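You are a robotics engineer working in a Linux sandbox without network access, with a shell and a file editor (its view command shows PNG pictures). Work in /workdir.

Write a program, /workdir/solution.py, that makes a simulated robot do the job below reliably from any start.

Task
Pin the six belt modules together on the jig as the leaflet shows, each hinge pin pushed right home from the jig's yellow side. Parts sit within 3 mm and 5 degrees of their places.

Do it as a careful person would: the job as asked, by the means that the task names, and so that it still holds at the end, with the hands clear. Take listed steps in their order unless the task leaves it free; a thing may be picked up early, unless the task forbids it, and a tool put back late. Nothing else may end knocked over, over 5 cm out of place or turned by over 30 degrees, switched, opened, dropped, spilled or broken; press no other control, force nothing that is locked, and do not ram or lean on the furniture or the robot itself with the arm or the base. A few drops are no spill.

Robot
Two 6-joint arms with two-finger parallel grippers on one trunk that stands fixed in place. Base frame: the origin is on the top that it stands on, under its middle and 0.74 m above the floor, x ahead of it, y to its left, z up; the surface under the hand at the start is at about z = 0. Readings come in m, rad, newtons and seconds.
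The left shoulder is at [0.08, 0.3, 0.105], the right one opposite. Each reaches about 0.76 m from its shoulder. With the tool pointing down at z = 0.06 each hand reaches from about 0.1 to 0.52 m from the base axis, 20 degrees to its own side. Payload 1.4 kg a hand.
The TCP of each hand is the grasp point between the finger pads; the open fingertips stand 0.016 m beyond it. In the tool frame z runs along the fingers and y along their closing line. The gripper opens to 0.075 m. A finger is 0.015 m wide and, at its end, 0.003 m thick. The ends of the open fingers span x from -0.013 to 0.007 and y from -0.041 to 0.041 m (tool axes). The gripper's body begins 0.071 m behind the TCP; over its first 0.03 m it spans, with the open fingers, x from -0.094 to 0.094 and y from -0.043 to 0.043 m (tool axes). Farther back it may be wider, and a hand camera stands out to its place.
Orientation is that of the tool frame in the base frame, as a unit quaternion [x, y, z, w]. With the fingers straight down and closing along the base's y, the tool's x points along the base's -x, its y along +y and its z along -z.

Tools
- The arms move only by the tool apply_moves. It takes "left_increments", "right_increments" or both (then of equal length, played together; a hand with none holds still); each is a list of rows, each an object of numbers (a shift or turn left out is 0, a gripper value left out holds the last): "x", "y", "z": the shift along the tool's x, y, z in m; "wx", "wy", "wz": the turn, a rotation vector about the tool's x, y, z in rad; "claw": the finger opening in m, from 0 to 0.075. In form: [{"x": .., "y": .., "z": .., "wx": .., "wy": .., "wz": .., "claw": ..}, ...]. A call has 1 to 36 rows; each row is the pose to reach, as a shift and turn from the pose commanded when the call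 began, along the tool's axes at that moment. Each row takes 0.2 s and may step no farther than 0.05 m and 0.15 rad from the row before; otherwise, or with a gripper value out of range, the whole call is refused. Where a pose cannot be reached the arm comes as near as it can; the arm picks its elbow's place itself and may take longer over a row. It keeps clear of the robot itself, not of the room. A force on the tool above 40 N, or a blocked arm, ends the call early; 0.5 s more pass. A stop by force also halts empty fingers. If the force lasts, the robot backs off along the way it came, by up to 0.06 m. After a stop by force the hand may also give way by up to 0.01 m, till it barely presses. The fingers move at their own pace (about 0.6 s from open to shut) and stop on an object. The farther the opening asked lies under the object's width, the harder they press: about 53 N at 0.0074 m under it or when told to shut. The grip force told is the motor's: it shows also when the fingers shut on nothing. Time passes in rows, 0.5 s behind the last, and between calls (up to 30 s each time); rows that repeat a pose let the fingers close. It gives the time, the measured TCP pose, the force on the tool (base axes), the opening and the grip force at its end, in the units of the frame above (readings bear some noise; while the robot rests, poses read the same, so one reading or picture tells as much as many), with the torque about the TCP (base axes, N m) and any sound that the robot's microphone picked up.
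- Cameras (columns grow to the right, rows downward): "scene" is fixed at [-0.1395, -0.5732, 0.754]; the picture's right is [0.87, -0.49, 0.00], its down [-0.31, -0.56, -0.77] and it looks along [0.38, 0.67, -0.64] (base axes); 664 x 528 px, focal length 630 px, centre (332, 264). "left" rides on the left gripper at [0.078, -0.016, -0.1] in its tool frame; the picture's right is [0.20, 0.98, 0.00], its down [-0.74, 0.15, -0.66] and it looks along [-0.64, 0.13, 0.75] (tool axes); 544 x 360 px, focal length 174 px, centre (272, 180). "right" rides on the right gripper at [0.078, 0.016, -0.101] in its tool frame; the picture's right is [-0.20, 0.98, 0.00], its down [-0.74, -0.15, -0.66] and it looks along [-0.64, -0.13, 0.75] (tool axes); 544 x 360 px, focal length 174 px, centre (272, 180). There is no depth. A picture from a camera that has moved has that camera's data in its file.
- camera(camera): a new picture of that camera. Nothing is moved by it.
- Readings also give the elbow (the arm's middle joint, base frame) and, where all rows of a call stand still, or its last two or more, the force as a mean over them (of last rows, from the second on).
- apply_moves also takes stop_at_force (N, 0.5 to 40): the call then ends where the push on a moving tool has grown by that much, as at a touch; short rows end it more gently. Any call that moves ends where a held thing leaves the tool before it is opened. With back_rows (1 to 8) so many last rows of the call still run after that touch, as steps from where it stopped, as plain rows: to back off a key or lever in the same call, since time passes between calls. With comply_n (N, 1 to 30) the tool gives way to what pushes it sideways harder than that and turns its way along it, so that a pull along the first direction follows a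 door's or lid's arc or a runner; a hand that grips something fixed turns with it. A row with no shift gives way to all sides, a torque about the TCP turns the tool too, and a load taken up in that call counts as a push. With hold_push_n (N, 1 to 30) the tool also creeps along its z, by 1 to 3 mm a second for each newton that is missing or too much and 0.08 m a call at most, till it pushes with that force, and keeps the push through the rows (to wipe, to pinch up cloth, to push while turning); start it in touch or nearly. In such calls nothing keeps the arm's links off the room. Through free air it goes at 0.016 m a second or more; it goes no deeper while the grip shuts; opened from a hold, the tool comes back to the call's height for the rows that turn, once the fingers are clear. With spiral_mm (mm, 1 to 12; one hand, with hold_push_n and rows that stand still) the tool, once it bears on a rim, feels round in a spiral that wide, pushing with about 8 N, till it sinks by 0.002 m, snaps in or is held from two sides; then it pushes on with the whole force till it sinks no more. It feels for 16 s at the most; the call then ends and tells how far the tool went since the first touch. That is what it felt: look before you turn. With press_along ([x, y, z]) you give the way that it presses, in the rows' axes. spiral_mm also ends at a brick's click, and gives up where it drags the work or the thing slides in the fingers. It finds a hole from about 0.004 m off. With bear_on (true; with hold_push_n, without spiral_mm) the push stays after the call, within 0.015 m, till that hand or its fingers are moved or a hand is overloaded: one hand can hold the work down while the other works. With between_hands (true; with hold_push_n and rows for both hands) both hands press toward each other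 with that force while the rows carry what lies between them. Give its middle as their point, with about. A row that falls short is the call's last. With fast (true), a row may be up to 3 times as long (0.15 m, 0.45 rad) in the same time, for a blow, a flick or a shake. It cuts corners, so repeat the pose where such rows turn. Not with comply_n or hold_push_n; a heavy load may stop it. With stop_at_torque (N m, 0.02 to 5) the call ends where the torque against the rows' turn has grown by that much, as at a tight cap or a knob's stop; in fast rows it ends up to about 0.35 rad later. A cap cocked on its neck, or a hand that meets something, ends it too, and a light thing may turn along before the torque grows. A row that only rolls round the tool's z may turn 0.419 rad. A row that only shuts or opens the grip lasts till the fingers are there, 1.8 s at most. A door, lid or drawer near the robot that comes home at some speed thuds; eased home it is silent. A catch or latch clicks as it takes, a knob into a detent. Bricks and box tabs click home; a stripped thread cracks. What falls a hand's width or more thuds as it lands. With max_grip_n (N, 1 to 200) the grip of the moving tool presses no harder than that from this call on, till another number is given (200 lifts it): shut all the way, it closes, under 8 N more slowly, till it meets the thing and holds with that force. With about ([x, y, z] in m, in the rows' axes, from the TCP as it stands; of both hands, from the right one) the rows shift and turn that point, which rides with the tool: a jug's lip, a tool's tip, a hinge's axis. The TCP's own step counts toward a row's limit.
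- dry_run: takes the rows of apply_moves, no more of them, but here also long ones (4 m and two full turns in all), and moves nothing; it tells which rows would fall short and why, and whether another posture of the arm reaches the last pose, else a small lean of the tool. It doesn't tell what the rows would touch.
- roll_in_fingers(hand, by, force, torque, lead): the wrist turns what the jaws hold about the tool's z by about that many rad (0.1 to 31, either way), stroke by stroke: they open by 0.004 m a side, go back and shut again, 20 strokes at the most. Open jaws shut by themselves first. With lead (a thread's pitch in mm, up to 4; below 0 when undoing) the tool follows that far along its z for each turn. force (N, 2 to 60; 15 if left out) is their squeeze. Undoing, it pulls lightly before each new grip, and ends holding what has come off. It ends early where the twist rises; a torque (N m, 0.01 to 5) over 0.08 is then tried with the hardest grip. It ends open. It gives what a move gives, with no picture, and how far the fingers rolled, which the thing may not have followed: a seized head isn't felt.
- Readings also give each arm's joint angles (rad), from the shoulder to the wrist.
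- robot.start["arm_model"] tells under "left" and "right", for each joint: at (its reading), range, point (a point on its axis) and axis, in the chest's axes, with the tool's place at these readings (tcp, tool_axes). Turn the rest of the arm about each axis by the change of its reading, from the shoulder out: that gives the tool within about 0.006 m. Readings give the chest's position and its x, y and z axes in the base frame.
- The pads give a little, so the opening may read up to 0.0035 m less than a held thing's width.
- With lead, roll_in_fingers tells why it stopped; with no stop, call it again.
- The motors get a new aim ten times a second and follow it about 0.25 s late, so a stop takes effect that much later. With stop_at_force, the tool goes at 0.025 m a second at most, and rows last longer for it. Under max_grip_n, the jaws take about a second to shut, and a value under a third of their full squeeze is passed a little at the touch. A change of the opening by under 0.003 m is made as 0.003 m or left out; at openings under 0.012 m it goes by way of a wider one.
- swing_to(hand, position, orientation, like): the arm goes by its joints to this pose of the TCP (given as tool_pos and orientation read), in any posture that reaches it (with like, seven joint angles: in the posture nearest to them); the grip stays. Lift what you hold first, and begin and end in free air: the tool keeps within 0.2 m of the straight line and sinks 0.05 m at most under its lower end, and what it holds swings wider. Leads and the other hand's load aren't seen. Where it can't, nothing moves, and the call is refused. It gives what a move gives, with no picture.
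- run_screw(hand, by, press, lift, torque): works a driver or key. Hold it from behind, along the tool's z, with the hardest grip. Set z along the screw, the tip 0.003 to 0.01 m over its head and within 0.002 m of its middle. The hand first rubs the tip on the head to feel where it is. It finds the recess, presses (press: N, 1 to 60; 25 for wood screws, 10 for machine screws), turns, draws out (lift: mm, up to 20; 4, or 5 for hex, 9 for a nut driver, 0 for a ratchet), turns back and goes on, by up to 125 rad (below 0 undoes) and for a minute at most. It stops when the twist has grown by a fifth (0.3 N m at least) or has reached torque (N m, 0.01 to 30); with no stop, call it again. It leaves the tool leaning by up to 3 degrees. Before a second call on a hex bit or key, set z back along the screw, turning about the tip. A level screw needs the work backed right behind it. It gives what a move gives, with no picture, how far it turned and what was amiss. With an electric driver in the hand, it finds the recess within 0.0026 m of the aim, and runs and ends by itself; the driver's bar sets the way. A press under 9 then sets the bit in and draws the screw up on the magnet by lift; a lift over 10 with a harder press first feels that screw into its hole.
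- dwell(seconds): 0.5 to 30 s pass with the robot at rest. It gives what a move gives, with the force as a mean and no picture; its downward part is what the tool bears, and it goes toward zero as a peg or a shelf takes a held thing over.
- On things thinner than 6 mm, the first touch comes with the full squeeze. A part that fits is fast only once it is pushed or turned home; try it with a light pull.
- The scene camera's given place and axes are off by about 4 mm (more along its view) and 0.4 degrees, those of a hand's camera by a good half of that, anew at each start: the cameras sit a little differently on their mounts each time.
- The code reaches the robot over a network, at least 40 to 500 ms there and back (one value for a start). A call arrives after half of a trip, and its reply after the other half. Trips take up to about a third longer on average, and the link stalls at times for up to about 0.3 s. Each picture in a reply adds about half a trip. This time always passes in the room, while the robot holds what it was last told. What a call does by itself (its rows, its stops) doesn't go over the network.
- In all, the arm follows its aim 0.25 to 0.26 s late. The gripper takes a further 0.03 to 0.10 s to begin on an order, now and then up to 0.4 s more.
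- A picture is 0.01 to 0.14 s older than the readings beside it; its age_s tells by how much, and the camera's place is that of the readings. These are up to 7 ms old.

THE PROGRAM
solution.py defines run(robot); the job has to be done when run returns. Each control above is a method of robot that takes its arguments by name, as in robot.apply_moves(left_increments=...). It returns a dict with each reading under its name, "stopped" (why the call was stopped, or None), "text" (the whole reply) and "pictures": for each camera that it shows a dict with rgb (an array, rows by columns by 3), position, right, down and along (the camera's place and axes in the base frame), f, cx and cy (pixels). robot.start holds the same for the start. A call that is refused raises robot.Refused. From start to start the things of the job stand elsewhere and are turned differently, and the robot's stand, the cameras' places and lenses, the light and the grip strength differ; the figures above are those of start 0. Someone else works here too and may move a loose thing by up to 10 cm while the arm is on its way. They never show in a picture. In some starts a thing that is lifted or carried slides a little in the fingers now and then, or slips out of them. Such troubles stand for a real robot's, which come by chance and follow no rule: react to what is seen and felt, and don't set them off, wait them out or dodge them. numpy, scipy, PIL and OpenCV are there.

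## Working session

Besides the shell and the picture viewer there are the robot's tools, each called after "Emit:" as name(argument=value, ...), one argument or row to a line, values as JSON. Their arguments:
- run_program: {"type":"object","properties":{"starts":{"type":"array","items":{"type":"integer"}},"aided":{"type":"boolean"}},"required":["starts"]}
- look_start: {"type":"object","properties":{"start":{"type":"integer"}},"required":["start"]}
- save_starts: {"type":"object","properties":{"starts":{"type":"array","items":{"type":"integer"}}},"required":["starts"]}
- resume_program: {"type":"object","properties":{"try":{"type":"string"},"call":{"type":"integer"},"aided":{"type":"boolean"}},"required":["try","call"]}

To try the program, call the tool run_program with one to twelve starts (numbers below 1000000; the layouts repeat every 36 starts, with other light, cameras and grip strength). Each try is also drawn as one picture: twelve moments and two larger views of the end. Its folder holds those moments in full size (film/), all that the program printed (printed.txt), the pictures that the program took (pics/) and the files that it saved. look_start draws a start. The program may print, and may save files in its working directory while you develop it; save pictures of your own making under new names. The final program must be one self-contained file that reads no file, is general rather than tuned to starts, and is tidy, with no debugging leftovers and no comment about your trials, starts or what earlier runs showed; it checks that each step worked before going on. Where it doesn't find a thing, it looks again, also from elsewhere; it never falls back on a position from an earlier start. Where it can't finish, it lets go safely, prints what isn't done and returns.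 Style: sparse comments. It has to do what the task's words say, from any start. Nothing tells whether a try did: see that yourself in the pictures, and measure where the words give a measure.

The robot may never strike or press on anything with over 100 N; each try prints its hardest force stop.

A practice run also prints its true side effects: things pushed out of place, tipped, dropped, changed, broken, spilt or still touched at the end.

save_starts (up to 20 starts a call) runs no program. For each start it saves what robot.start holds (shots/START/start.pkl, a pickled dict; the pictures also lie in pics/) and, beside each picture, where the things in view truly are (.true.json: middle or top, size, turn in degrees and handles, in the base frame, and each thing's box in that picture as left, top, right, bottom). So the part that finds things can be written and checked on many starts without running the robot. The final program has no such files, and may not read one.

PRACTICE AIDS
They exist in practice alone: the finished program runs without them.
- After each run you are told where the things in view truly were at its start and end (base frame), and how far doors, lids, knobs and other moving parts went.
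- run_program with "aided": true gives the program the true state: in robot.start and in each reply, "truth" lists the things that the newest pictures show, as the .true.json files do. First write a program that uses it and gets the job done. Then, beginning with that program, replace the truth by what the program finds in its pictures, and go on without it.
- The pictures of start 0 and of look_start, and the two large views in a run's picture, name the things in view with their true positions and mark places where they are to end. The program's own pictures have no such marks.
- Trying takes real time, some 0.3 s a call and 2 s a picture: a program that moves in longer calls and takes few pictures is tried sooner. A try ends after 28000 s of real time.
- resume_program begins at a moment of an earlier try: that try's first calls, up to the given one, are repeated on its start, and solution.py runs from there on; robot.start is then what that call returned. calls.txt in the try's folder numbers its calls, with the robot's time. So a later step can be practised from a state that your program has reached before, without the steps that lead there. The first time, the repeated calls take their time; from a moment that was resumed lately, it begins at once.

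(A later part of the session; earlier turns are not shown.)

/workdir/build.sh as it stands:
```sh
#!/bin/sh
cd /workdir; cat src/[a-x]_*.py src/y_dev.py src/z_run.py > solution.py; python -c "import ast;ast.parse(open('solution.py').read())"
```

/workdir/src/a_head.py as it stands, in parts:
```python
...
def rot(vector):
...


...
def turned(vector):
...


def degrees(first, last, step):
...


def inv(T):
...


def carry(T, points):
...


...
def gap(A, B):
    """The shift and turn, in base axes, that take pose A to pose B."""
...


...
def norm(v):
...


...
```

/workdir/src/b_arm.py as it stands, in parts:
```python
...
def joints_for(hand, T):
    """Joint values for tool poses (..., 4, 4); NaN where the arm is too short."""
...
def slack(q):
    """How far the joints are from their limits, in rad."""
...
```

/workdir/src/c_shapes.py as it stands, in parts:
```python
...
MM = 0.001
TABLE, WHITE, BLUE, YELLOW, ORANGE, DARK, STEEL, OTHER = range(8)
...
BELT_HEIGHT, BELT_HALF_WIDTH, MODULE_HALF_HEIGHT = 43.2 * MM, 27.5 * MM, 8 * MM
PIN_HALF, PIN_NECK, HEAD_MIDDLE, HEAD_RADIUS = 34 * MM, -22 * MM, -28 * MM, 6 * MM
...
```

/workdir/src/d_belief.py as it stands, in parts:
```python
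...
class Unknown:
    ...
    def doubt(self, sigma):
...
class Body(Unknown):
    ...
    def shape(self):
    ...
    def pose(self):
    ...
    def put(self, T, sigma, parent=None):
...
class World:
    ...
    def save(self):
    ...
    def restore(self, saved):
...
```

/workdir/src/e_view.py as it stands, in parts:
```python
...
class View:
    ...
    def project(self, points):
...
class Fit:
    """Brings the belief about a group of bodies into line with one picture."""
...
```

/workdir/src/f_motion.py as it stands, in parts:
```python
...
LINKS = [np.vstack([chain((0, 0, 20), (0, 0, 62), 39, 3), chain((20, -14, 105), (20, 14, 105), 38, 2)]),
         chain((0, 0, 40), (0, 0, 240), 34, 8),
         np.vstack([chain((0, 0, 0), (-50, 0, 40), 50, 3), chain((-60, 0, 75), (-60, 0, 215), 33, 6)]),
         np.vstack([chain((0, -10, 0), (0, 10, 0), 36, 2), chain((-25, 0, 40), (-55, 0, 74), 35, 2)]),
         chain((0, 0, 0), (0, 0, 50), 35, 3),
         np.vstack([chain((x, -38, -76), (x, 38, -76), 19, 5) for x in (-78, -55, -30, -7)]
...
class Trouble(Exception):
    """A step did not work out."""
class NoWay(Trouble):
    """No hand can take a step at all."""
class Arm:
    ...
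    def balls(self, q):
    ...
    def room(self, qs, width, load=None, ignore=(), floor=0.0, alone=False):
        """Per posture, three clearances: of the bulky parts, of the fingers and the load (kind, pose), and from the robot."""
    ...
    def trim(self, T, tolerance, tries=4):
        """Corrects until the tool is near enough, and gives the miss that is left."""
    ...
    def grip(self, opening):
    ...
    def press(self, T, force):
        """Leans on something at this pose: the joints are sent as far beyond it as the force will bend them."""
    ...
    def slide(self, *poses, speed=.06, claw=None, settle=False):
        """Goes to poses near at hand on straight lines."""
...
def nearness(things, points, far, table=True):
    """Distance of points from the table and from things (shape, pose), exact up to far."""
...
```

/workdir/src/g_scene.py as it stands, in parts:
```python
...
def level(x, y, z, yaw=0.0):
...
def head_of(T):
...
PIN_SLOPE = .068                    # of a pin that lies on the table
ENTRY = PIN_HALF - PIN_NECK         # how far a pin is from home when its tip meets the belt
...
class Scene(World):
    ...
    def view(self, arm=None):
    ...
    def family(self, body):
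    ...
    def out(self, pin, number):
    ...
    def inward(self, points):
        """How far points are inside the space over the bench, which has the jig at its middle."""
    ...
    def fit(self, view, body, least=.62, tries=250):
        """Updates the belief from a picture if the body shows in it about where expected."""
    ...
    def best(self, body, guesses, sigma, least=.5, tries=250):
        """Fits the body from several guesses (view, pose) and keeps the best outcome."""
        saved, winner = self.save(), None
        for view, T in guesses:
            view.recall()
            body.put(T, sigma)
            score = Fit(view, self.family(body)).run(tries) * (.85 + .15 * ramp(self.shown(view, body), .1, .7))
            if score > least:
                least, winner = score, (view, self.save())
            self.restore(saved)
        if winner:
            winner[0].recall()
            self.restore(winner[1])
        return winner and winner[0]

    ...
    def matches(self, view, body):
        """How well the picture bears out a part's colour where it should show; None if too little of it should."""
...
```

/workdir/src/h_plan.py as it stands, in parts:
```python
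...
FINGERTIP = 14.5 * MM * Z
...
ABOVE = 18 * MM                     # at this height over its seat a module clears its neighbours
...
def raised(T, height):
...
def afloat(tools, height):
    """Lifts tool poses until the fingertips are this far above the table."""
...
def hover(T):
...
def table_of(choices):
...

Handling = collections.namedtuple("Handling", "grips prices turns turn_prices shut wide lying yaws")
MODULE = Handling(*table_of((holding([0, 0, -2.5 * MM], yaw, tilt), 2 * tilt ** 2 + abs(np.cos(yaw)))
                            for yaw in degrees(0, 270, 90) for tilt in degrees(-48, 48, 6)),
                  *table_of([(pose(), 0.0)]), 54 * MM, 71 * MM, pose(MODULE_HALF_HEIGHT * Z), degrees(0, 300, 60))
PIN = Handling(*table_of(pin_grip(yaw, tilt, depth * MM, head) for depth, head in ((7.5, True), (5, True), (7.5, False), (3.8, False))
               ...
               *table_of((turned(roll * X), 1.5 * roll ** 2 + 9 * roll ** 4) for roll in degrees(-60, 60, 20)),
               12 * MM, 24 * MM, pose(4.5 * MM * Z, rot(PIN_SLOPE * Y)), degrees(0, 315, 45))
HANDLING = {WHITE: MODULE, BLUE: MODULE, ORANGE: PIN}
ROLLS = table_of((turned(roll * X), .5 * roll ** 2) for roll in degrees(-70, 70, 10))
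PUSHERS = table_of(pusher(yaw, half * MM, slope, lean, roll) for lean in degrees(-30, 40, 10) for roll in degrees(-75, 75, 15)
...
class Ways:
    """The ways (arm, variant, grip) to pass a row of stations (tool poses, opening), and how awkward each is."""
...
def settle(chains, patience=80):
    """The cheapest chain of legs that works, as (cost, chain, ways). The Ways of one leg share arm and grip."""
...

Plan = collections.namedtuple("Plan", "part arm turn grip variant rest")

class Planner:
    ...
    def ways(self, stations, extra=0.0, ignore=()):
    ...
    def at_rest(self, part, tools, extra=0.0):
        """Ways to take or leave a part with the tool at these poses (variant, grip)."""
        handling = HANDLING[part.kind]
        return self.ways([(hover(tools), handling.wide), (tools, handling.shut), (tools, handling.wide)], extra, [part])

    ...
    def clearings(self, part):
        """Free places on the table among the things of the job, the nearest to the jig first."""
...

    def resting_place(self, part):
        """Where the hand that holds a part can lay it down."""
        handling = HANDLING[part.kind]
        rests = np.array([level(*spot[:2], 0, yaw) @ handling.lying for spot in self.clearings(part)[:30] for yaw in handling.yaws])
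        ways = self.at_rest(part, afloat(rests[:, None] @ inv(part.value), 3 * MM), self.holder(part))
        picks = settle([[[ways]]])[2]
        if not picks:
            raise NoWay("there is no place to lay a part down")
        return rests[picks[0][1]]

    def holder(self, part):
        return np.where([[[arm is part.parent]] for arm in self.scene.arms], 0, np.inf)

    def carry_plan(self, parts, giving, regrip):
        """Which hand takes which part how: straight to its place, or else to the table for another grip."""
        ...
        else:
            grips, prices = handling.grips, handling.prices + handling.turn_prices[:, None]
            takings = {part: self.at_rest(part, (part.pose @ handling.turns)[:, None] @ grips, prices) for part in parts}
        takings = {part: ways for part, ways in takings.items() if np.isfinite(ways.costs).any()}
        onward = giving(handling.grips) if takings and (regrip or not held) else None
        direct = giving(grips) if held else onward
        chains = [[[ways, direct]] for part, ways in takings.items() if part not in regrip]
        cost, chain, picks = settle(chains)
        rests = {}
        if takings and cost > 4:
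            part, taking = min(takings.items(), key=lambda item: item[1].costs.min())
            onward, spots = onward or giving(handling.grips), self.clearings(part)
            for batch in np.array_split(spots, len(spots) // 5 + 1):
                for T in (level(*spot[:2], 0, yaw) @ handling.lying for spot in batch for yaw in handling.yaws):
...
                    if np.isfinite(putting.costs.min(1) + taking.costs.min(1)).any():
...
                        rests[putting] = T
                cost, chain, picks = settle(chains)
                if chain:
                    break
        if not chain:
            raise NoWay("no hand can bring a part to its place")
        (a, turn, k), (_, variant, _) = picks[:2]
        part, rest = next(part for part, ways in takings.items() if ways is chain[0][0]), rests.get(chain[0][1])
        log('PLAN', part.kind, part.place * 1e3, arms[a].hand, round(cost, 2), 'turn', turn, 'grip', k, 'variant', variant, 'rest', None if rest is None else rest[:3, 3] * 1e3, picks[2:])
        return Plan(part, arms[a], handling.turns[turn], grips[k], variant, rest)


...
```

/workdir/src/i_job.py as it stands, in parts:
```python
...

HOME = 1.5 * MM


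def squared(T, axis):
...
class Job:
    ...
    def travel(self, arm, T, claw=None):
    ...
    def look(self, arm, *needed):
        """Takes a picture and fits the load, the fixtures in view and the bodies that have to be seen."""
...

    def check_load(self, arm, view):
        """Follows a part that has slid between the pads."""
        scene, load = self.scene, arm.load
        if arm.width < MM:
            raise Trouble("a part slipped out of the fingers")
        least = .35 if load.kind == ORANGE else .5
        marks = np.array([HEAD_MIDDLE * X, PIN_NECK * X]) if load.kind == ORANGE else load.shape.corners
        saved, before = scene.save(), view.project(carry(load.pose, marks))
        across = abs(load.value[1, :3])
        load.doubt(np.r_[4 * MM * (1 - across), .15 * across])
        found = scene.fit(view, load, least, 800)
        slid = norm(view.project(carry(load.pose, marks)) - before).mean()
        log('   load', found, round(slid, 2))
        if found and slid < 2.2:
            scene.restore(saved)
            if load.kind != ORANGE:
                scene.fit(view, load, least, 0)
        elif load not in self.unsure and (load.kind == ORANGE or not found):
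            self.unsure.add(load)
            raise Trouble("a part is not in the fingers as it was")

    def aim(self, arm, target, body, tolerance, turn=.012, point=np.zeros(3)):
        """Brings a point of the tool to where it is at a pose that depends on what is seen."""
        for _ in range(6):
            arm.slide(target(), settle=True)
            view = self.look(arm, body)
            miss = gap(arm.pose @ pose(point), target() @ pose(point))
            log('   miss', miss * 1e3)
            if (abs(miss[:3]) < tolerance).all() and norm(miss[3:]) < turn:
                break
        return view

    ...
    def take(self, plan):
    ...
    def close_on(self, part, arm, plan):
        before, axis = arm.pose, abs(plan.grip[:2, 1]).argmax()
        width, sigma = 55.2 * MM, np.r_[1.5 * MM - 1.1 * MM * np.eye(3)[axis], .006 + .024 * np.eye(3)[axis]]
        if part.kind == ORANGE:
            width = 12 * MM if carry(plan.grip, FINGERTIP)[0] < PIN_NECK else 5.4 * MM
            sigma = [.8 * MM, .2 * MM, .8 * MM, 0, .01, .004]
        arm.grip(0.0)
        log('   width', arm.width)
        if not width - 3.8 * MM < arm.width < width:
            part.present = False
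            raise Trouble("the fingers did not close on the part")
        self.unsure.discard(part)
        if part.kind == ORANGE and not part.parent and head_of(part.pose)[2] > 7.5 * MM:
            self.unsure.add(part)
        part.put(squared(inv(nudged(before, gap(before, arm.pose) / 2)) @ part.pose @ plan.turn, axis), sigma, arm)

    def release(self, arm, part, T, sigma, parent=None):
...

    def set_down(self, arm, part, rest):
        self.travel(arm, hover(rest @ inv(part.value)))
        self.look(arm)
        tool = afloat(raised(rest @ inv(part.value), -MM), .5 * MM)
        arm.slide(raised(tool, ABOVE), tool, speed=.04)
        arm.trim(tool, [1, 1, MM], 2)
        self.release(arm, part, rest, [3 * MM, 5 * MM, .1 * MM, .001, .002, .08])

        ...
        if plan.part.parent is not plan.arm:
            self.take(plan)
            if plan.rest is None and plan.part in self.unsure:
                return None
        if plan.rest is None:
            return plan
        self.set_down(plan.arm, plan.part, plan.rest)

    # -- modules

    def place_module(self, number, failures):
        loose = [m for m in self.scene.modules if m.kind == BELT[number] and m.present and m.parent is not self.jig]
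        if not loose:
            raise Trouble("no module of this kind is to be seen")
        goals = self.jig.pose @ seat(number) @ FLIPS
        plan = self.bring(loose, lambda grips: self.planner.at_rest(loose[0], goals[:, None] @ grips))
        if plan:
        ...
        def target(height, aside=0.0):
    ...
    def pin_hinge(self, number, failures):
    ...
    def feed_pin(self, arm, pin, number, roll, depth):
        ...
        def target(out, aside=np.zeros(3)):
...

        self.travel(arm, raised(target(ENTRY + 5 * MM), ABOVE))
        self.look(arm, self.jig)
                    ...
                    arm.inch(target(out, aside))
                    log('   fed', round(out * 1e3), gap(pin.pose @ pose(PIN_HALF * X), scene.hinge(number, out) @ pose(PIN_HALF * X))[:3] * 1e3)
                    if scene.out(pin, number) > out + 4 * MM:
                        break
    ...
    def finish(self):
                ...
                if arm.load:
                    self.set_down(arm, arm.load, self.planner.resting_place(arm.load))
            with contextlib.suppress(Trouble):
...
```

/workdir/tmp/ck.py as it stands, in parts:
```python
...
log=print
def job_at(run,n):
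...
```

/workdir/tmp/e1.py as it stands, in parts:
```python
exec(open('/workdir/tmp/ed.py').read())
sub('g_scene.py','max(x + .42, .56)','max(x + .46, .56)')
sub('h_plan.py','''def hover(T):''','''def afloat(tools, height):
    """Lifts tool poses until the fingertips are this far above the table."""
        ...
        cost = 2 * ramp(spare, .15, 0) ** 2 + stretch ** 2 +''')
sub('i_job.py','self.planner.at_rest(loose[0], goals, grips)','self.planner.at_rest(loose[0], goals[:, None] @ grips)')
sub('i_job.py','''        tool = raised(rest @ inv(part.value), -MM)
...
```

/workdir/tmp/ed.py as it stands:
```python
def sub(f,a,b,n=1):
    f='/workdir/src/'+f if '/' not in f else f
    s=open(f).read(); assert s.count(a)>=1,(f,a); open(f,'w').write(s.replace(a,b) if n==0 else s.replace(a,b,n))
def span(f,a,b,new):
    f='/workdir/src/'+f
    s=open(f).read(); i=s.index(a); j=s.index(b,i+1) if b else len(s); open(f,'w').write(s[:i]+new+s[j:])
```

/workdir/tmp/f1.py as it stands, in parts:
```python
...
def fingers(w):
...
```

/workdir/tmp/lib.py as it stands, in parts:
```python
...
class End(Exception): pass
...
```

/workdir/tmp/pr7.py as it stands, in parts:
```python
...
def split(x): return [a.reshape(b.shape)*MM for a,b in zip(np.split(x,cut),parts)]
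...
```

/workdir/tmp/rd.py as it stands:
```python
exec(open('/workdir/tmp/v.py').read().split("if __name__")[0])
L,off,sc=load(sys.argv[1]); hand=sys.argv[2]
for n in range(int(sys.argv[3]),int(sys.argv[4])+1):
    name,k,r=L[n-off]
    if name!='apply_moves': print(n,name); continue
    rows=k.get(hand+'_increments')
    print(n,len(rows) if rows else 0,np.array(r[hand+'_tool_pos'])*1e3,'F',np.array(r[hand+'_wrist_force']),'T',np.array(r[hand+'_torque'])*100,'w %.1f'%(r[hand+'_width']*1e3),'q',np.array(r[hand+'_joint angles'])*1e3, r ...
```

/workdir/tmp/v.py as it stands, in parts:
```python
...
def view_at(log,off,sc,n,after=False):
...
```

```bash
cd /workdir && cat > tmp/p3.py <<'EOF'
exec(open('/workdir/tmp/ck.py').read())
job=job_at('025_start197',111); sc=job.scene
for b in sc.bodies:
    if not isinstance(b.parent,Arm): print(b.kind,b.place*1e3,np.degrees(np.arctan2(b.pose[1,0],b.pose[0,0])).round())
m=[m for m in sc.modules if m.kind==BLUE and m.parent is not sc.jig][0]
arm=sc.arms[0]
tools=m.pose@MODULE.grips
for k,T in enumerate(tools):
    qs=np.array([joints_for('left',t) for t in (hover(T),T)])
    sp=np.minimum(slack(qs-arm.bias.value),np.nan_to_num(qs[...,2])-.36).min()
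    if sp>0: print(k,round(sp,2),np.round(qs[1]*100),arm.room(qs,.071,ignore=[m],alone=True).min(1)*1e3)
EOF
OMP_NUM_THREADS=1 python3 tmp/p3.py; cat tmp/v.py | head -30
```

```text
jig [248.1 256.3   0. ] 1.0
rack [266.7 -33.3   0. ] 1.0
leaflet [357.6 205.1   0. ] 12.0
1 [248.1 274.7  43.2] 1.0
2 [247.7 312.9  43.2] 1.0
1 [247.2 351.   43.2] 1.0
1 [248.5 236.9  43.2] 1.0
2 [543.3 570.3   8. ] 45.0
1 [450.9 633.6   8. ] 151.0
4 [262.3  52.8  20.7] 1.0
4 [263.1   8.1  20.6] 1.0
4 [263.6 -33.4  20.7] 1.0
4 [264.1 -78.1  20.7] 1.0
4 [ 264.7 -119.6   20.7] 1.0
0 1.29 [-45.  62. 165.   7. 181.  22.] [-25.2   1.2 233.8]
1 1.13 [-46.  67. 149.  27. 178.  24.] [-22.1   1.7 237.5]
2 0.95 [-47.  74. 131.  48. 175.  25.] [-17.9   2.2 239.8]
3 0.72 [-48.  84. 109.  70. 172.  26.] [-12.7   2.8 223.9]
4 0.36 [-49.  99.  80.  95. 169.  26.] [ -6.6   3.3 183.4]
"""v.py run n1 n2 ... : pictures of these calls with the belief BEFORE (state) drawn in; -c crop"""
exec(open('/workdir/tmp/lib.py').read())
exec(open('/workdir/src/y_dev.py').read().split('_view = Scene.view')[0])
def load(run):
    log=pickle.load(open(f'/workdir/runs/{run}/log.pkl','rb'))
    calls=open(f'/workdir/runs/{run}/calls.txt').read().split('\n')
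    last=int([c for c in calls if c[:1].isdigit()][-1].split()[0])
    off=last-(len(log)-1) if 'ck_' in ''.join(glob.glob(f'/workdir/runs/{run}/*')) and not open(f'/workdir/runs/{run}/solution.py').read().count('RESUME = None') else 0
    class R: start=unpack(log[0][2])
    return log,off,Scene(R)
def view_at(log,off,sc,n,after=False):
    name,k,r=log[n-off]; st=k['state']; set_state(sc,st)
    cam=k['camera']; arm=next((a for a in sc.arms if a.hand==cam),None)
    for a in sc.arms:
        for f,s in zip(a.fingers,(1,-1)): pass
    pic=unpack(r)['pictures'][cam]
    return View(sc,arm.camera if arm else sc.camera,pic,st['table'].get(cam,table_colour([pic['rgb']]))),arm
if __name__=='__main__':
    a=[x for x in sys.argv[1:] if x[0]!='-']; fl=[x for x in sys.argv[1:] if x[0]=='-']
    log,off,sc=load(a[0]); ims=[]
    for n in map(int,a[1:]):
        v,arm=view_at(log,off,sc,n)
        if '-f' in fl:
            if arm and arm.load: sc.fit(v,arm.load)
            for b in (sc.jig,sc.rack):
                if sc.shown(v,b)>.3: sc.fit(v,b)
        s=5 if '-c' in fl else 2
        im=overlay(v,[] if '-n' in fl else [b for b in sc.bodies if b.kind not in('leaflet','palm') and sc.shown(v,b)>.05],s)
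        if '-c' in fl:
            c=(v.project(carry(arm.pose,[[0,0,.01]]))[0]).astype(int)
```

```bash
cd /workdir && OMP_NUM_THREADS=1 python3 tmp/v.py 025_start190 176 179 190 200 -f && python3 tmp/rd.py 025_start190 left 188 194
```

```text
188 31 [313.   32.3 153.9] F [-4.2  5.6 -3.5] T [-8. -3.  9.] w 10.4 q [ 853.  384.    0. 1237. 1335. 1634. -103.] 
189 10 [151.1 -55.4  73. ] F [ 0.6 -1.1  0.7] T [2. 0. 2.] w 10.4 q [1360.  581.    0. 1288. 1300. 1623. -138.] 
190 camera
191 9 [150.4 -67.8  33.1] F [ 0.7 -2.   5.7] T [19.  1. -2.] w 10.4 q [1367.  579.    0. 1436. 1082. 1620. -134.] 
192 2 [148.8 -58.6  22.6] F [0.8 0.2 0.6] T [-3.  1. -2.] w 10.4 q [1367.  597.    0. 1457. 1089. 1620. -136.] stopped in row 2 (left hand): the force on the tool passed its limit at 40 N (the readings are from after the stop); the commanded pose is now the measured one
193 11 [148.5 -56.  104. ] F [-0.7  7.3 -4.2] T [-6. -2. -4.] w 10.4 q [1367.  567.    0. 1183. 1407. 1620. -141.] 
194 27 [235.9 552.2 235.4] F [-3.8 -3.1 -4.6] T [ 3. -4. -8.] w 10.4 q [-944.  105.    0. 1257. 1464. 1618.   51.] 
```

View /workdir/tmp/a.png

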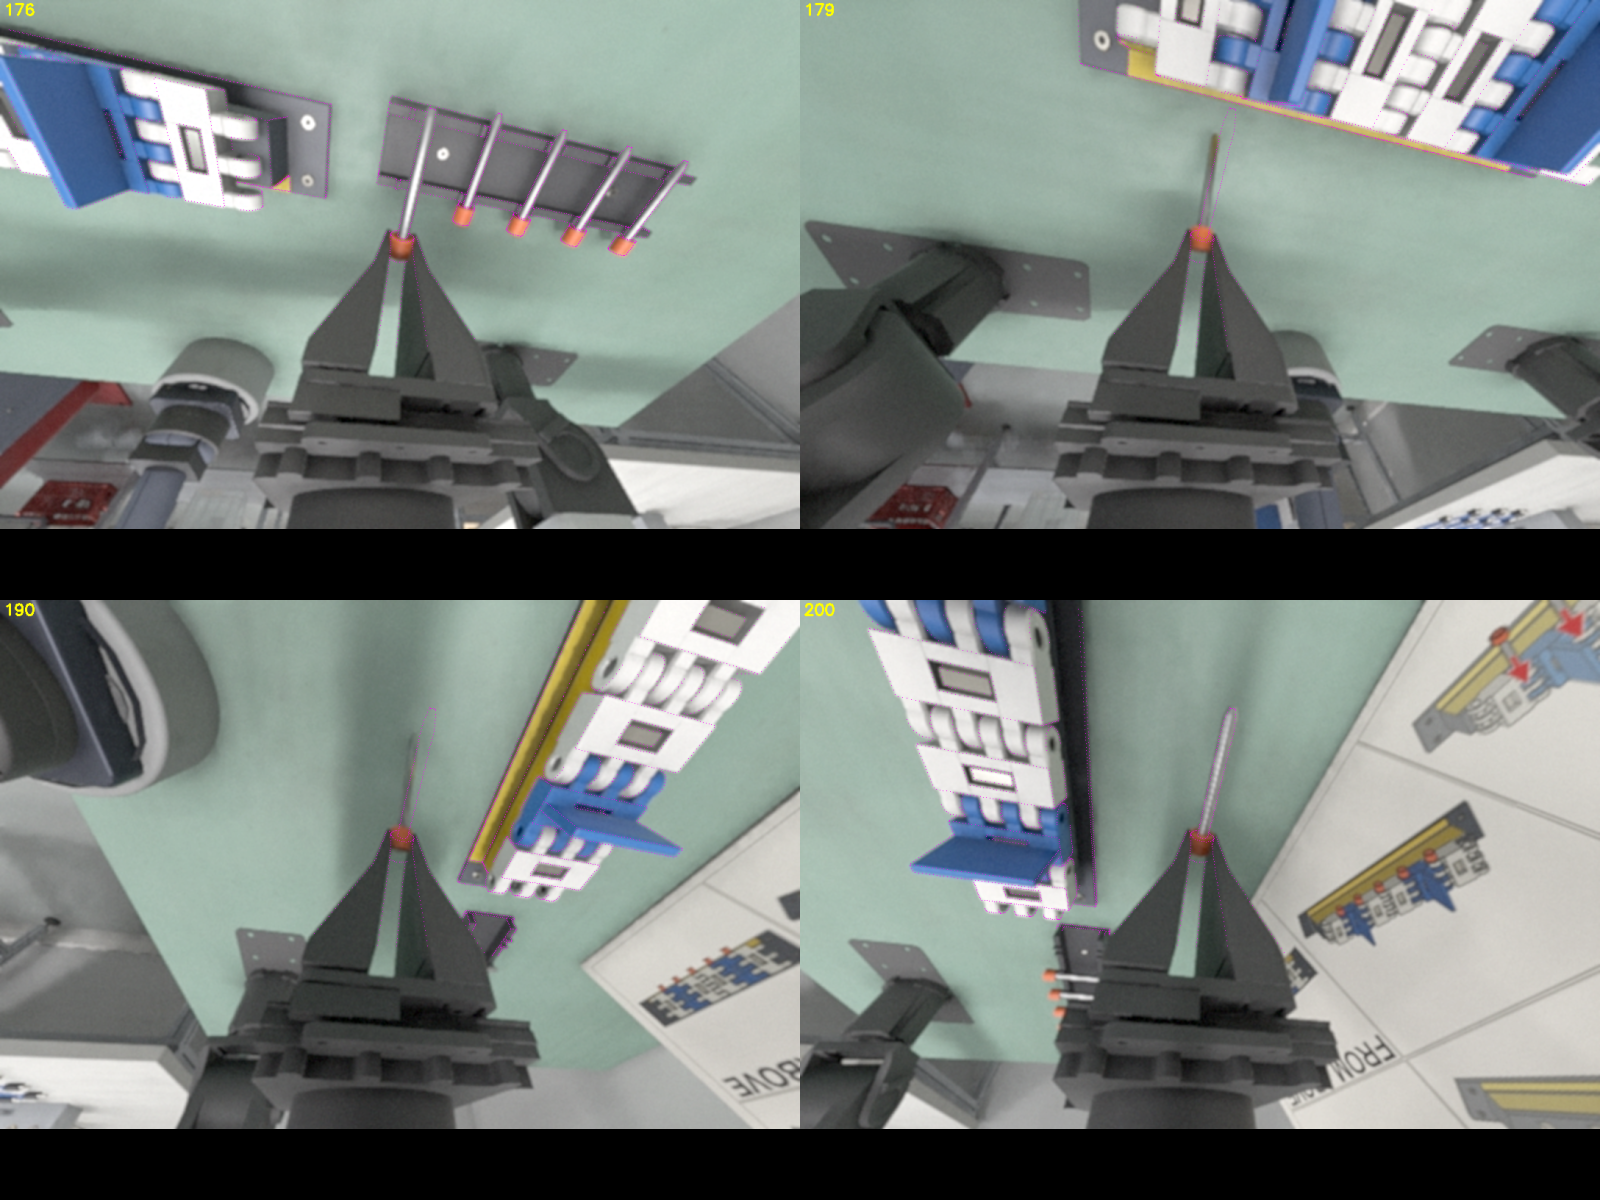

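```bash
cd /workdir && cat >> tmp/p3.py <<'EOF'
for k in (2,4):
  for T in (tools[k],hover(tools[k])):
    q=joints_for('left',T); B=arm.balls(q)
    d=nearness([(sc.leaflet.shape,sc.leaflet.pose)],B[:,:3],.3,table=False)-B[:,3]; i=d.argmin(); print(k,i,B[i]*1e3,d[i]*1e3,(sc.inward(B)-B[:,3]).min()*1e3)
print([len(l) for l in LINKS])
EOF
OMP_NUM_THREADS=1 python3 tmp/p3.py | tail -5; OMP_NUM_THREADS=1 python3 tmp/v.py 025_start187 157 && cp tmp/a.png tmp/b1.png && OMP_NUM_THREADS=1 python3 tmp/v.py 025_start193 173 && python3 -c "
import cv2,numpy as np,glob
a=cv2.imread('/workdir/tmp/b1.png');b=cv2.imread('/workdir/tmp/a.png');print(a.shape)
s=cv2.imread(sorted(glob.glob('/workdir/runs/025_start197/pics/*scene.png'))[-1])
s=cv2.resize(s,None,fx=1.4,fy=1.4)
top=np.hstack([a[:530,:800],b[:530,:800]]);bot=np.zeros((s.shape[0],top.shape[1],3),np.uint8);bot[:,:s.shape[1]]=s
cv2.imwrite('/workdir/tmp/a.png',np.vstack([top,bot]))"
```

```text
2 54 [451.8 457.7  55.9  23. ] -5.181625619037157 112.13799668018765
2 54 [435.  441.2 106.3  23. ] -17.877155035246595 128.8889515416234
4 54 [461.5 467.3  84.8  23. ] 2.1785621287621835 94.65579903315704
4 54 [449.9 455.9 139.3  23. ] -6.606025674165441 106.24727349901343
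[5, 8, 9, 4, 3, 26]
(600, 800, 3)
```

View /workdir/tmp/a.png

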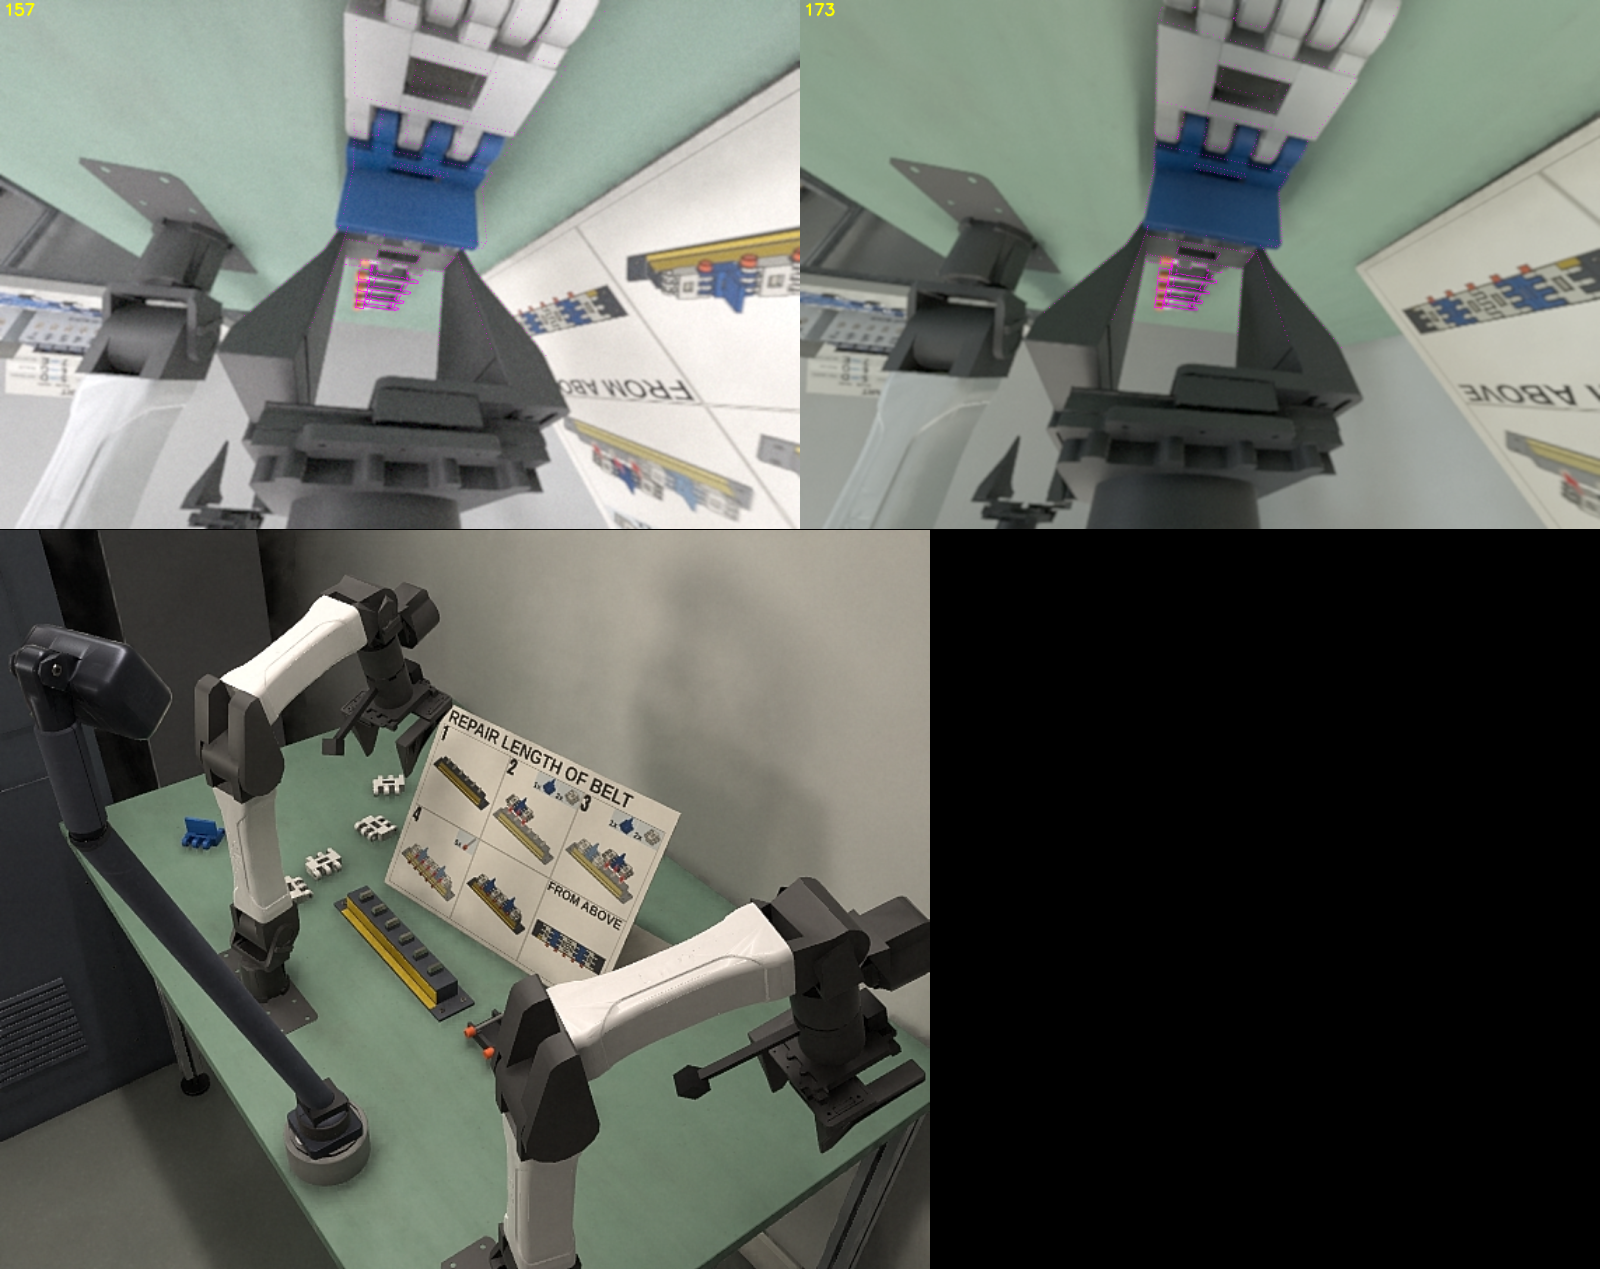

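```bash
cd /workdir && cat > tmp/p4.py <<'EOF'
exec(open('/workdir/tmp/ck.py').read())
job=job_at('025_start197',111); sc=job.scene
m=[m for m in sc.modules if m.kind==BLUE and m.parent is not sc.jig][0]
arm=sc.arms[0]
for yaw in (-24,-16,-8,8,16):
  tools=m.pose@turned(np.radians(yaw)*Z)@MODULE.grips
  for k,T in enumerate(tools):
    qs=np.array([joints_for('left',t) for t in (hover(T),T)])
    sp=np.minimum(slack(qs-arm.bias.value),np.nan_to_num(qs[...,2])-.36).min()
    if sp>0:
        r=arm.room(qs,.071,ignore=[m],alone=True).min(1)*1e3
        if r[0]>0: print(yaw,k,round(sp,2),np.round(qs[1]*100),r)
EOF
OMP_NUM_THREADS=1 python3 tmp/p4.py; grep -n -B12 -A6 "pushed \[  28" runs/025_start187/log.txt runs/025_start193/log.txt | cut -d- -f2- | cut -c1-150 | grep -v "jig ok\|rack ok"; grep -n -A8 "PLAN 1 .313.5" runs/025_start192/log.txt | cut -c1-150
```

```text
-24 0 1.31 [-55.  61. 167.   4. 143. -13.] [  1.8   1.2 233. ]
-24 1 1.15 [-54.  66. 151.  24. 145. -13.] [ 17.5   1.7 237. ]
-24 2 0.97 [-53.  73. 133.  46. 147. -14.] [ 29.1   2.2 239.6]
-24 3 0.74 [-53.  83. 111.  68. 149. -14.] [ 28.9   2.8 214.4]
-24 4 0.39 [-52.  98.  82.  93. 151. -15.] [ 24.3   3.3 173.1]
-16 0 1.32 [-51.  60. 168.   2. 156.  -1.] [  1.8   1.2 232.6]
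-16 1 1.16 [-51.  65. 152.  23. 156.  -1.] [ 16.1   1.7 236.8]
-16 2 0.98 [-51.  73. 134.  44. 156.  -1.] [ 21.9   2.2 239.5]
-16 3 0.76 [-51.  83. 112.  67. 156.  -1.] [ 24.3   2.8 216.6]
-16 4 0.41 [-51.  97.  83.  92. 157.  -1.] [ 21.7   3.3 175.7]
-8 2 0.97 [-49.  73. 133.  45. 166.  12.] [  1.6   2.2 239.6]
-8 3 0.75 [-50.  83. 111.  67. 164.  12.] [  5.6   2.8 219.9]
-8 4 0.4 [-50.  98.  82.  93. 163.  12.] [ 10.3   3.3 179.2]
8 30 0.09 [-74. 111.  73. 120. 106. 177.] [  9.9   3.6 205.5]
16 28 0.05 [-67. 105.  76. 121. 128. 197.] [ 32.5   4.8 201.8]
16 29 0.06 [-70. 100.  91. 109. 118. 195.] [ 21.4   4.2 214.1]
16 30 0.08 [-73.  96. 102.  98. 108. 194.] [  9.9   3.6 220.3]
16 52 0.43 [ -66.   97.   91.   93.   91. -105.] [  4.2   1.7 225. ]
16 53 0.19 [ -63.  103.   74.  107.  101. -105.] [ 18.    2.2 216.8]
469-   fed to 40.64817475361723
472-      [379] 4 ok e0.64 c0.83 n118 
473-   pin out 43.56141030968211 0.9261495 [ 0.4  1.5 -7.7]
474-PUSH 0 right 0.16 lean 10 roll 0 yaw 90
477-   miss [ 1.4 -0.1 -0.7  0.8 -2.4 -4.3]
479-   miss [ 0.   0.5 -0.7  6.4 -0.3  1.5]
108.8   -5.2]
482-      [404] 4 ok e0.86 c0.81 n103 
483-   pin out 24.36829140805971 0.9992747 [ 0.  -0.4 -1.3]
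484-TROUBLE pin 1 is not home a pin does not go home
485-CHECKPOINT pin 1 is not home 404
486-PUSH 0 right 0.13 lean 20 roll -15 yaw 90
-
472-   fed to 37.795378644318674
475-      [424] 4 ok e0.54 c0.80 n117 
476-   pin out 40.98772728436767 0.88187015 [ 0.1  1.6 -4.6]
477-PUSH 0 right 0.12 lean 10 roll 0 yaw 90
480-   miss [ 0.1 -0.2 -1.8  2.   4.2 -0.7]
482-   miss [ 0.7 -0.3 -0.2 -2.  -0.6 -0.2]
116.8   -1.8]
485-      [446] 4 ok e0.66 c0.82 n125 
486-   pin out 33.88367385317107 0.99425334 [ 0.1  0.8 -2.8]
487-TROUBLE pin 1 is not home a pin does not go home
488-CHECKPOINT pin 1 is not home 446
489-PUSH 0 right 0.19 lean 10 roll 0 yaw 90
199:PLAN 1 [313.5 238.    8. ] right 1.89 turn 0 grip 54 variant 1 rest None []
200-      [168] 1 ok e0.80 c0.75 n322 [-1.2  4.4  3.3  4.3  1.4 -0.7]
201-TROUBLE module 6 is not on the jig the right arm cannot reach that far
202-CHECKPOINT module 6 is not on the jig 171
203-PLAN 1 [313.  239.3   8. ] right 2.86 turn 0 grip 54 variant 1 rest None []
204-      [173] 1 ok e0.79 c0.73 n322 [ 0.   0.8  0.5  0.5 -0.2 -0. ]
205-TROUBLE module 6 is not on the jig the right arm cannot reach that far
206-CHECKPOINT module 6 is not on the jig 176
207-PLAN 1 [313.3 239.4   8. ] right 2.99 turn 0 grip 54 variant 1 rest None []
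```

```bash
cd /workdir && sed -n 455,471p runs/025_start187/log.txt | grep -v "jig ok\|rack ok" | cut -c1-120; sed -n 455,473p runs/025_start193/log.txt | grep -v "jig ok\|rack ok"| cut -c1-120; grep -h "fed to" runs/02[45]*/log.txt | awk '{printf "%d ", $3}'; echo; grep -h "pushed" runs/02[45]*/log.txt | tr -d '[]' | awk '{printf "%.0f ", $2}'
```

```text
   load True 0.6
   miss [-0.6 -0.3  0.3 -0.7  2.6  1.7]
   fed 57 [ 0.3  0.8 -0.6]
   fed 53 [-0.5  0.4  0.7]
   fed 48 [ 0.5  0.4 -0.5]
   fed 44 [0.1 0.6 0.2]
   fed 40 [ 1.3  0.9 -0.2]
   fed 35 [ 4.3  0.4 -0.2]
      [376] 4 ok e0.69 c0.76 n58 
   load True 0.39
   fed to 40.64817475361723
   miss [-0.4  1.   0.1  3.   1.5  2.7]
      [413] 4 ok e0.66 c0.58 n66 
   load True 0.73
   miss [ 0.3 -0.2 -0.3  2.9 -0.3 -6.5]
   fed 57 [ 0.1 -1.1 -0.6]
   fed 53 [-0.7 -0.8  0. ]
   fed 48 [ 0.3  1.1 -0.2]
   fed 44 [-0.5 -0.3 -0.6]
   fed 40 [-0.1 -0.5 -0.4]
   fed 35 [ 2.3  0.1 -0.6]
   fed 31 [ 5.8  0.7 -1. ]
      [421] 4 ok e0.76 c0.65 n56 
   load True 0.4
   fed to 37.795378644318674
23 21 22 23 20 21 22 21 21 22 22 22 21 23 22 21 21 21 22 55 23 22 27 30 22 23 21 22 21 21 23 20 24 22 22 22 22 21 22 21 22 23 21 40 22 24 21 22 23 24 21 22 22 22 22 22 21 21 21 20 21 23 23 37 21 21 22 22 22 23 22 23 21 22 27 22 21 22 22 23 
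-1 -0 -0 -0 0 0 -2 -1 0 -1 -0 -0 0 0 -0 -3 0 1 -0 4 -0 -1 -2 -0 4 -1 -0 -0 0 -1 1 1 2 2 -2 3 2 -0 -0 -2 -1 -0 1 -1 28 -1 -0 3 -0 1 -2 0 0 -0 0 0 0 3 -1 -4 0 -2 -0 -0 -0 -2 28 1 -0 0 -1 -0 -1 -1 -1 -0 0 -2 4 -0 -0 -1 -0 2 
```

```bash
cd /workdir && cat > tmp/e2.py <<'EOF'
exec(open('/workdir/tmp/ed.py').read())
sub('g_scene.py','''            body.put(T, sigma)
            score = Fit(view, self.family(body)).run(tries) * (''','''            body.put(T, sigma, body.parent if body.present else None)
            score = Fit(view, self.family(body)).run(tries) * (''')
span('i_job.py','    def check_load','    def aim(','''    def check_load(self, arm, view):
        """Follows a part that has slid or swung between the pads."""
        scene, load = self.scene, arm.load
        if arm.width < MM:
            raise Trouble("a part slipped out of the fingers")
        is_pin, across = load.kind == ORANGE, abs(load.value[1, :3])
        least, sigma = .35 if is_pin else .5, np.r_[4 * MM * (1 - across), .15 * across]
        marks = np.array([HEAD_MIDDLE * X, PIN_NECK * X]) if is_pin else load.shape.corners
        saved, before = scene.save(), view.project(carry(load.pose, marks))
        load.doubt(sigma)
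        found = scene.fit(view, load, least, 800)
        slid = norm(view.project(carry(load.pose, marks)) - before).mean()
        log('   load', found, round(slid, 2))
        if slid < 2.2 and (found or not is_pin and (scene.matches(view, load) or 1) > .5):
            scene.restore(saved)
            if not is_pin:
                scene.fit(view, load, least, 0)
            return
        if not found:
            guesses = [(view, PADS @ turned(swing * Y) @ inv(PADS) @ load.value) for swing in degrees(-60, 60, 15)]
            swung = scene.best(load, guesses, sigma * [.5, .5, .5, 1, 1, 1], least)
            log('   swung', bool(swung), gap(saved[1][scene.unknowns.index(load)]['value'], load.value) * 1e3)
        if load not in self.unsure and (is_pin or not found):
            self.unsure.add(load)
            raise Trouble("a part is not in the fingers as it was")

''')
sub('i_job.py','HOME = 1.5 * MM\n','HOME = 1.5 * MM\nPADS = pose(FINGERTIP - 5 * MM * Z)\n')
sub('i_job.py','''                    log('   fed', round''','''                    if out + 3 * MM < scene.out(pin, number) < ENTRY - 8 * MM:
                        arm.press(target(out, aside), 3 * self.jig.pose[:3, 0])
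                    log('   fed', round''')
sub('h_plan.py','*table_of([(pose(), 0.0)]), 54','*table_of((turned(yaw * Z), 3 * bool(yaw)) for yaw in degrees(-12, 12, 12)),\n                  54')
sub('h_plan.py','''        return self.ways([(hover(tools), handling.wide), (tools, handling.shut), (tools, handling.wide)], extra, [part])''','''        stations = [(hover(tools), handling.wide), (raised(tools, ABOVE), handling.wide), (tools, handling.shut), (tools, handling.wide)]
        return self.ways(stations, extra, [part])''')
sub('i_job.py','''        if not width - 3.8 * MM < arm.width < width:''','''        if not width - 3.8 * MM < arm.width < width + 5 * MM * askew:''')
sub('i_job.py','''        if part.kind == ORANGE:
            width = 12''','''        askew = part.kind != ORANGE and plan.turn[0, 0] < .99
        if part.kind == ORANGE:
            width = 12''')
sub('i_job.py','''        if part.kind == ORANGE and not part.parent and head_of(part.pose)[2] > 7.5 * MM:''','''        if askew or part.kind == ORANGE and not part.parent and head_of(part.pose)[2] > 7.5 * MM:''')
EOF
python3 tmp/e2.py && ./build.sh && cat > tmp/p5.py <<'EOF'
exec(open('/workdir/tmp/v.py').read().split("if __name__")[0])
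for run,ns in (('025_start190',(176,179,190,200)),('025_start187',(157,)),('025_start193',(173,))):
    L,off,sc=load(run)
    job=Job.__new__(Job); job.scene=sc
    for n in ns:
        job.unsure=set(); log=print
        v,arm=view_at(L,off,sc,n); print(run,n,sc.matches(v,arm.load))
        try: job.check_load(arm,v)
        except Trouble as w: print('  T',w)
EOF
OMP_NUM_THREADS=1 python3 tmp/p5.py;  OMP_NUM_THREADS=1 python3 tmp/p2.py 025_start197 111; OMP_NUM_THREADS=1 python3 tmp/p2.py 025_start192 $(grep "CHECKPOINT module 6" runs/025_start192/log.txt | head -1| awk '{print $NF}')
```

```text
025_start190 176 0.9294011
   load True 1.46
025_start190 179 0.629612
   load False 0.0
   swung True [  -8.6   -0.    20.7    0.  -728.     0. ]
  T a part is not in the fingers as it was
025_start190 190 0.55739796
   load False 0.0
   swung True [  -9.6   -0.    21.3    0.  -758.7    0. ]
  T a part is not in the fingers as it was
025_start190 200 0.78769857
   load True 2.49
  T a part is not in the fingers as it was
025_start187 157 0.6526444
   load False 0.0
025_start193 173 0.5181568
   load False 0.0
    left (0, 2, 29) 4.07 slack 0.14 [-71. 106.  78. 118. 117. 187.] room [ 21.4  -3.8 207.6]
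    left (0, 1, 29) 0.27 slack 0.09 [ 85.  23. 201. 123. 184. -67.] room [46.5  5.8 90.1]
    left (0, 2, 29) 4.07 slack 0.14 [-71. 106.  78. 118. 117. 187.] room [ 21.4  -3.8 207.6]
    left (0, 1, 29) 0.27 slack 0.09 [ 85.  23. 201. 123. 184. -67.] room [46.5  5.8 90.1]
PLAN 2 [543.3 570.3   8. ] left 4.35 turn 2 grip 29 variant 1 rest None []
111 module 5 is not on the jig 4.2
    right (1, 2, 54) 4.48 slack 0.43 [115. 110.  61.  91. 166.  16.] room [ 47.7  -2.9 108.8]
    right (1, 1, 54) 0.3 slack 0.09 [ -23.  -19.  229.  117.  106. -184.] room [56.3  6.5 75.2]
    left (0, 1, 57) 0.09 slack 0.53 [ 22.   2. 222.  79. 174.  97.] room [ 60.5  -0.5 136. ]
    left (0, 0, 57) 0.1 slack 0.3 [ 91.  83. 105. 106. 165.  38.] room [ 33.8   4.5 159.8]
    right (1, 0, 59) 0.0 slack 0.3 [ 55.  49. 163. 102. 157. 107.] room [ 42.4   5.8 203.5]
    right (1, 0, 59) 0.0 slack 0.22 [-19. -24. 231. 107. 157. 138.] room [48.5  5.7 76.7]
PLAN 1 [313.5 238.    8. ] left 1.19 turn 1 grip 57 variant 0 rest [350.  -78.1   8. ] [(np.int64(1), np.int64(0), np.int64(59)), (np.int64(1), np.int64(0), np.int64(59))]
165 module 6 is not on the jig 4.2
```

```bash
cd /workdir && cat > tmp/e3.py <<'EOF'
exec(open('/workdir/tmp/ed.py').read())
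sub('i_job.py','(scene.matches(view, load) or 1) > .5):\n            scene.restore','(scene.matches(view, load) or 1) > .45):\n            scene.restore')
sub('h_plan.py','"grips prices turns turn_prices shut wide lying yaws"','"grips prices turns turn_prices shut wide leans yaws"')
sub('h_plan.py','pose(MODULE_HALF_HEIGHT * Z), degrees(0, 300, 60))','pose(MODULE_HALF_HEIGHT * Z)[None], degrees(0, 300, 60))')
sub('h_plan.py','''               12 * MM, 24 * MM, pose(4.5 * MM * Z, rot(PIN_SLOPE * Y)), degrees(0, 315, 45))''',
'''               12 * MM, 24 * MM,
               np.array([pose([PIN_HALF, 0, 2.2 * MM], rot((PIN_SLOPE + lean) * Y)) @ pose(-PIN_HALF * X) for lean in degrees(0, 60, 20)]),
               degrees(0, 315, 45))''')
span('h_plan.py','    def resting_place','    def holder','''    def sites(self, part, spots):
        return [level(*spot[:2], 0, yaw) for spot in spots for yaw in HANDLING[part.kind].yaws]

    def laying(self, part, site, grips):
        """Ways to lay a part down: flat, or on a slant if it has swung in the fingers."""
        leans = HANDLING[part.kind].leans[:None if len(grips) == 1 else 1]
        return self.at_rest(part, afloat(site @ leans[:, None] @ grips, 3 * MM), 2. * np.arange(len(leans))[:, None])

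    def resting_place(self, part):
        """Where and on which slant the hand that holds a part can lay it down."""
        holding = Ways(self.scene, [], self.holder(part))
        sites = {self.laying(part, site, inv(part.value)[None]): site for site in self.sites(part, self.clearings(part)[:20])}
        _, chain, picks = settle([[[holding, ways]] for ways in sites])
        if not chain:
            raise NoWay("there is no place to lay a part down")
        return sites[chain[0][1]], picks[1][1]

''')
sub('h_plan.py','''                for T in (level(*spot[:2], 0, yaw) @ handling.lying for spot in batch for yaw in handling.yaws):
                    putting = self.at_rest(part, afloat(T @ grips[None], 3 * MM))
''','''                for site in self.sites(part, batch):
                    putting = self.laying(part, site, grips)
''')
sub('h_plan.py','''                        chains.append([[taking, putting], [self.at_rest(part, T @ handling.grips[None], handling.prices), onward]])
                        rests[putting] = T
''','''                        retaking = self.at_rest(part, site @ handling.leans[:1, None] @ handling.grips, handling.prices)
                        chains.append([[taking, putting], [retaking, onward]])
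                        sites[putting] = site
''')
sub('h_plan.py','        rests = {}\n','        sites = {}\n')
sub('h_plan.py','part, rest = next(part for part, ways in takings.items() if ways is chain[0][0]), rests.get(chain[0][1])','part, site = next(part for part, ways in takings.items() if ways is chain[0][0]), sites.get(chain[0][1])')
sub('h_plan.py',"'rest', None if rest is None else rest[:3, 3] * 1e3, picks[2:])","'rest', None if site is None else site[:3, 3] * 1e3, [tuple(map(int, p)) for p in picks[2:]])")
sub('h_plan.py','grips[k], variant, rest)','grips[k], variant, site)')
sub('h_plan.py','"part arm turn grip variant rest"','"part arm turn grip variant site"')
span('i_job.py','    def set_down','    # -- modules','''    def set_down(self, arm, part, site, lean):
        leans = HANDLING[part.kind].leans
        self.travel(arm, hover(site @ leans[lean] @ inv(part.value)))
        self.look(arm)
        tool = afloat(raised(site @ leans[lean] @ inv(part.value), -MM), .5 * MM)
        arm.slide(raised(tool, ABOVE), tool, speed=.04)
        arm.trim(tool, [1, 1, MM], 2)
        self.release(arm, part, site @ leans[0], [3 * MM, 5 * MM, .1 * MM, .001, .002, .08])

    def bring(self, parts, giving):
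        """Takes one of the parts in hand; gives the plan, or None if the part needs another grip."""
        plan = self.planner.carry_plan(parts, giving, self.unsure)
        if plan.part.parent is not plan.arm:
            self.take(plan)
        if plan.site is not None:
            self.set_down(plan.arm, plan.part, plan.site, plan.variant)
        elif plan.part not in self.unsure:
            return plan

''')
sub('i_job.py','self.set_down(arm, arm.load, self.planner.resting_place(arm.load))','self.set_down(arm, arm.load, *self.planner.resting_place(arm.load))')
EOF
python3 tmp/e3.py && ./build.sh && cat > tmp/p6.py <<'EOF'
exec(open('/workdir/tmp/ck.py').read())
import time
for sw in (0,-.75,-1.1,.5):
    job=job_at('025_start190',180); arm=job.arms[0]; pin=arm.load
    pin.value=PADS@turned(sw*Y)@inv(PADS)@pin.value; job.unsure.add(pin)
    job.take=job.feed_pin=job.seat_module=job.push_pin=job.set_down=lambda *a: (_ for _ in ()).throw(End())
    t=time.time()
    try: job.pin_hinge(0,0)
    except End: pass
    except Trouble as w: print('T',w)
    t1=time.time(); s,l=job.planner.resting_place(pin); print(sw,s[:3,3],l,round(t1-t,1),round(time.time()-t1,1))
EOF
OMP_NUM_THREADS=1 python3 tmp/p6.py
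```

```text
PLAN 4 [180.  119.8  93.5] left 1.91 turn 0 grip 0 variant 0 rest [150.  -11.6   0. ] [(0, 0, 35), (0, 7, 35)]
0 [0.4 0.3 0. ] 0 8.0 2.2
PLAN 4 [173.5 119.4  72.1] left 4.08 turn 0 grip 0 variant 1 rest [350.  108.4   0. ] [(0, 0, 36), (0, 6, 36)]
-0.75 [0.4 0.1 0. ] 1 9.0 2.4
PLAN 4 [165.6 119.2  65.1] left 5.51 turn 0 grip 0 variant 1 rest [350.  108.4   0. ] [(0, 0, 36), (0, 6, 36)]
-1.1 [0.4 0.2 0. ] 1 8.1 1.8
PLAN 4 [175.1 120.  107.7] left 2.06 turn 0 grip 0 variant 0 rest [350.   48.4   0. ] [(0, 0, 35), (0, 7, 35)]
0.5 [0.2 0.3 0. ] 0 7.8 2.5
```

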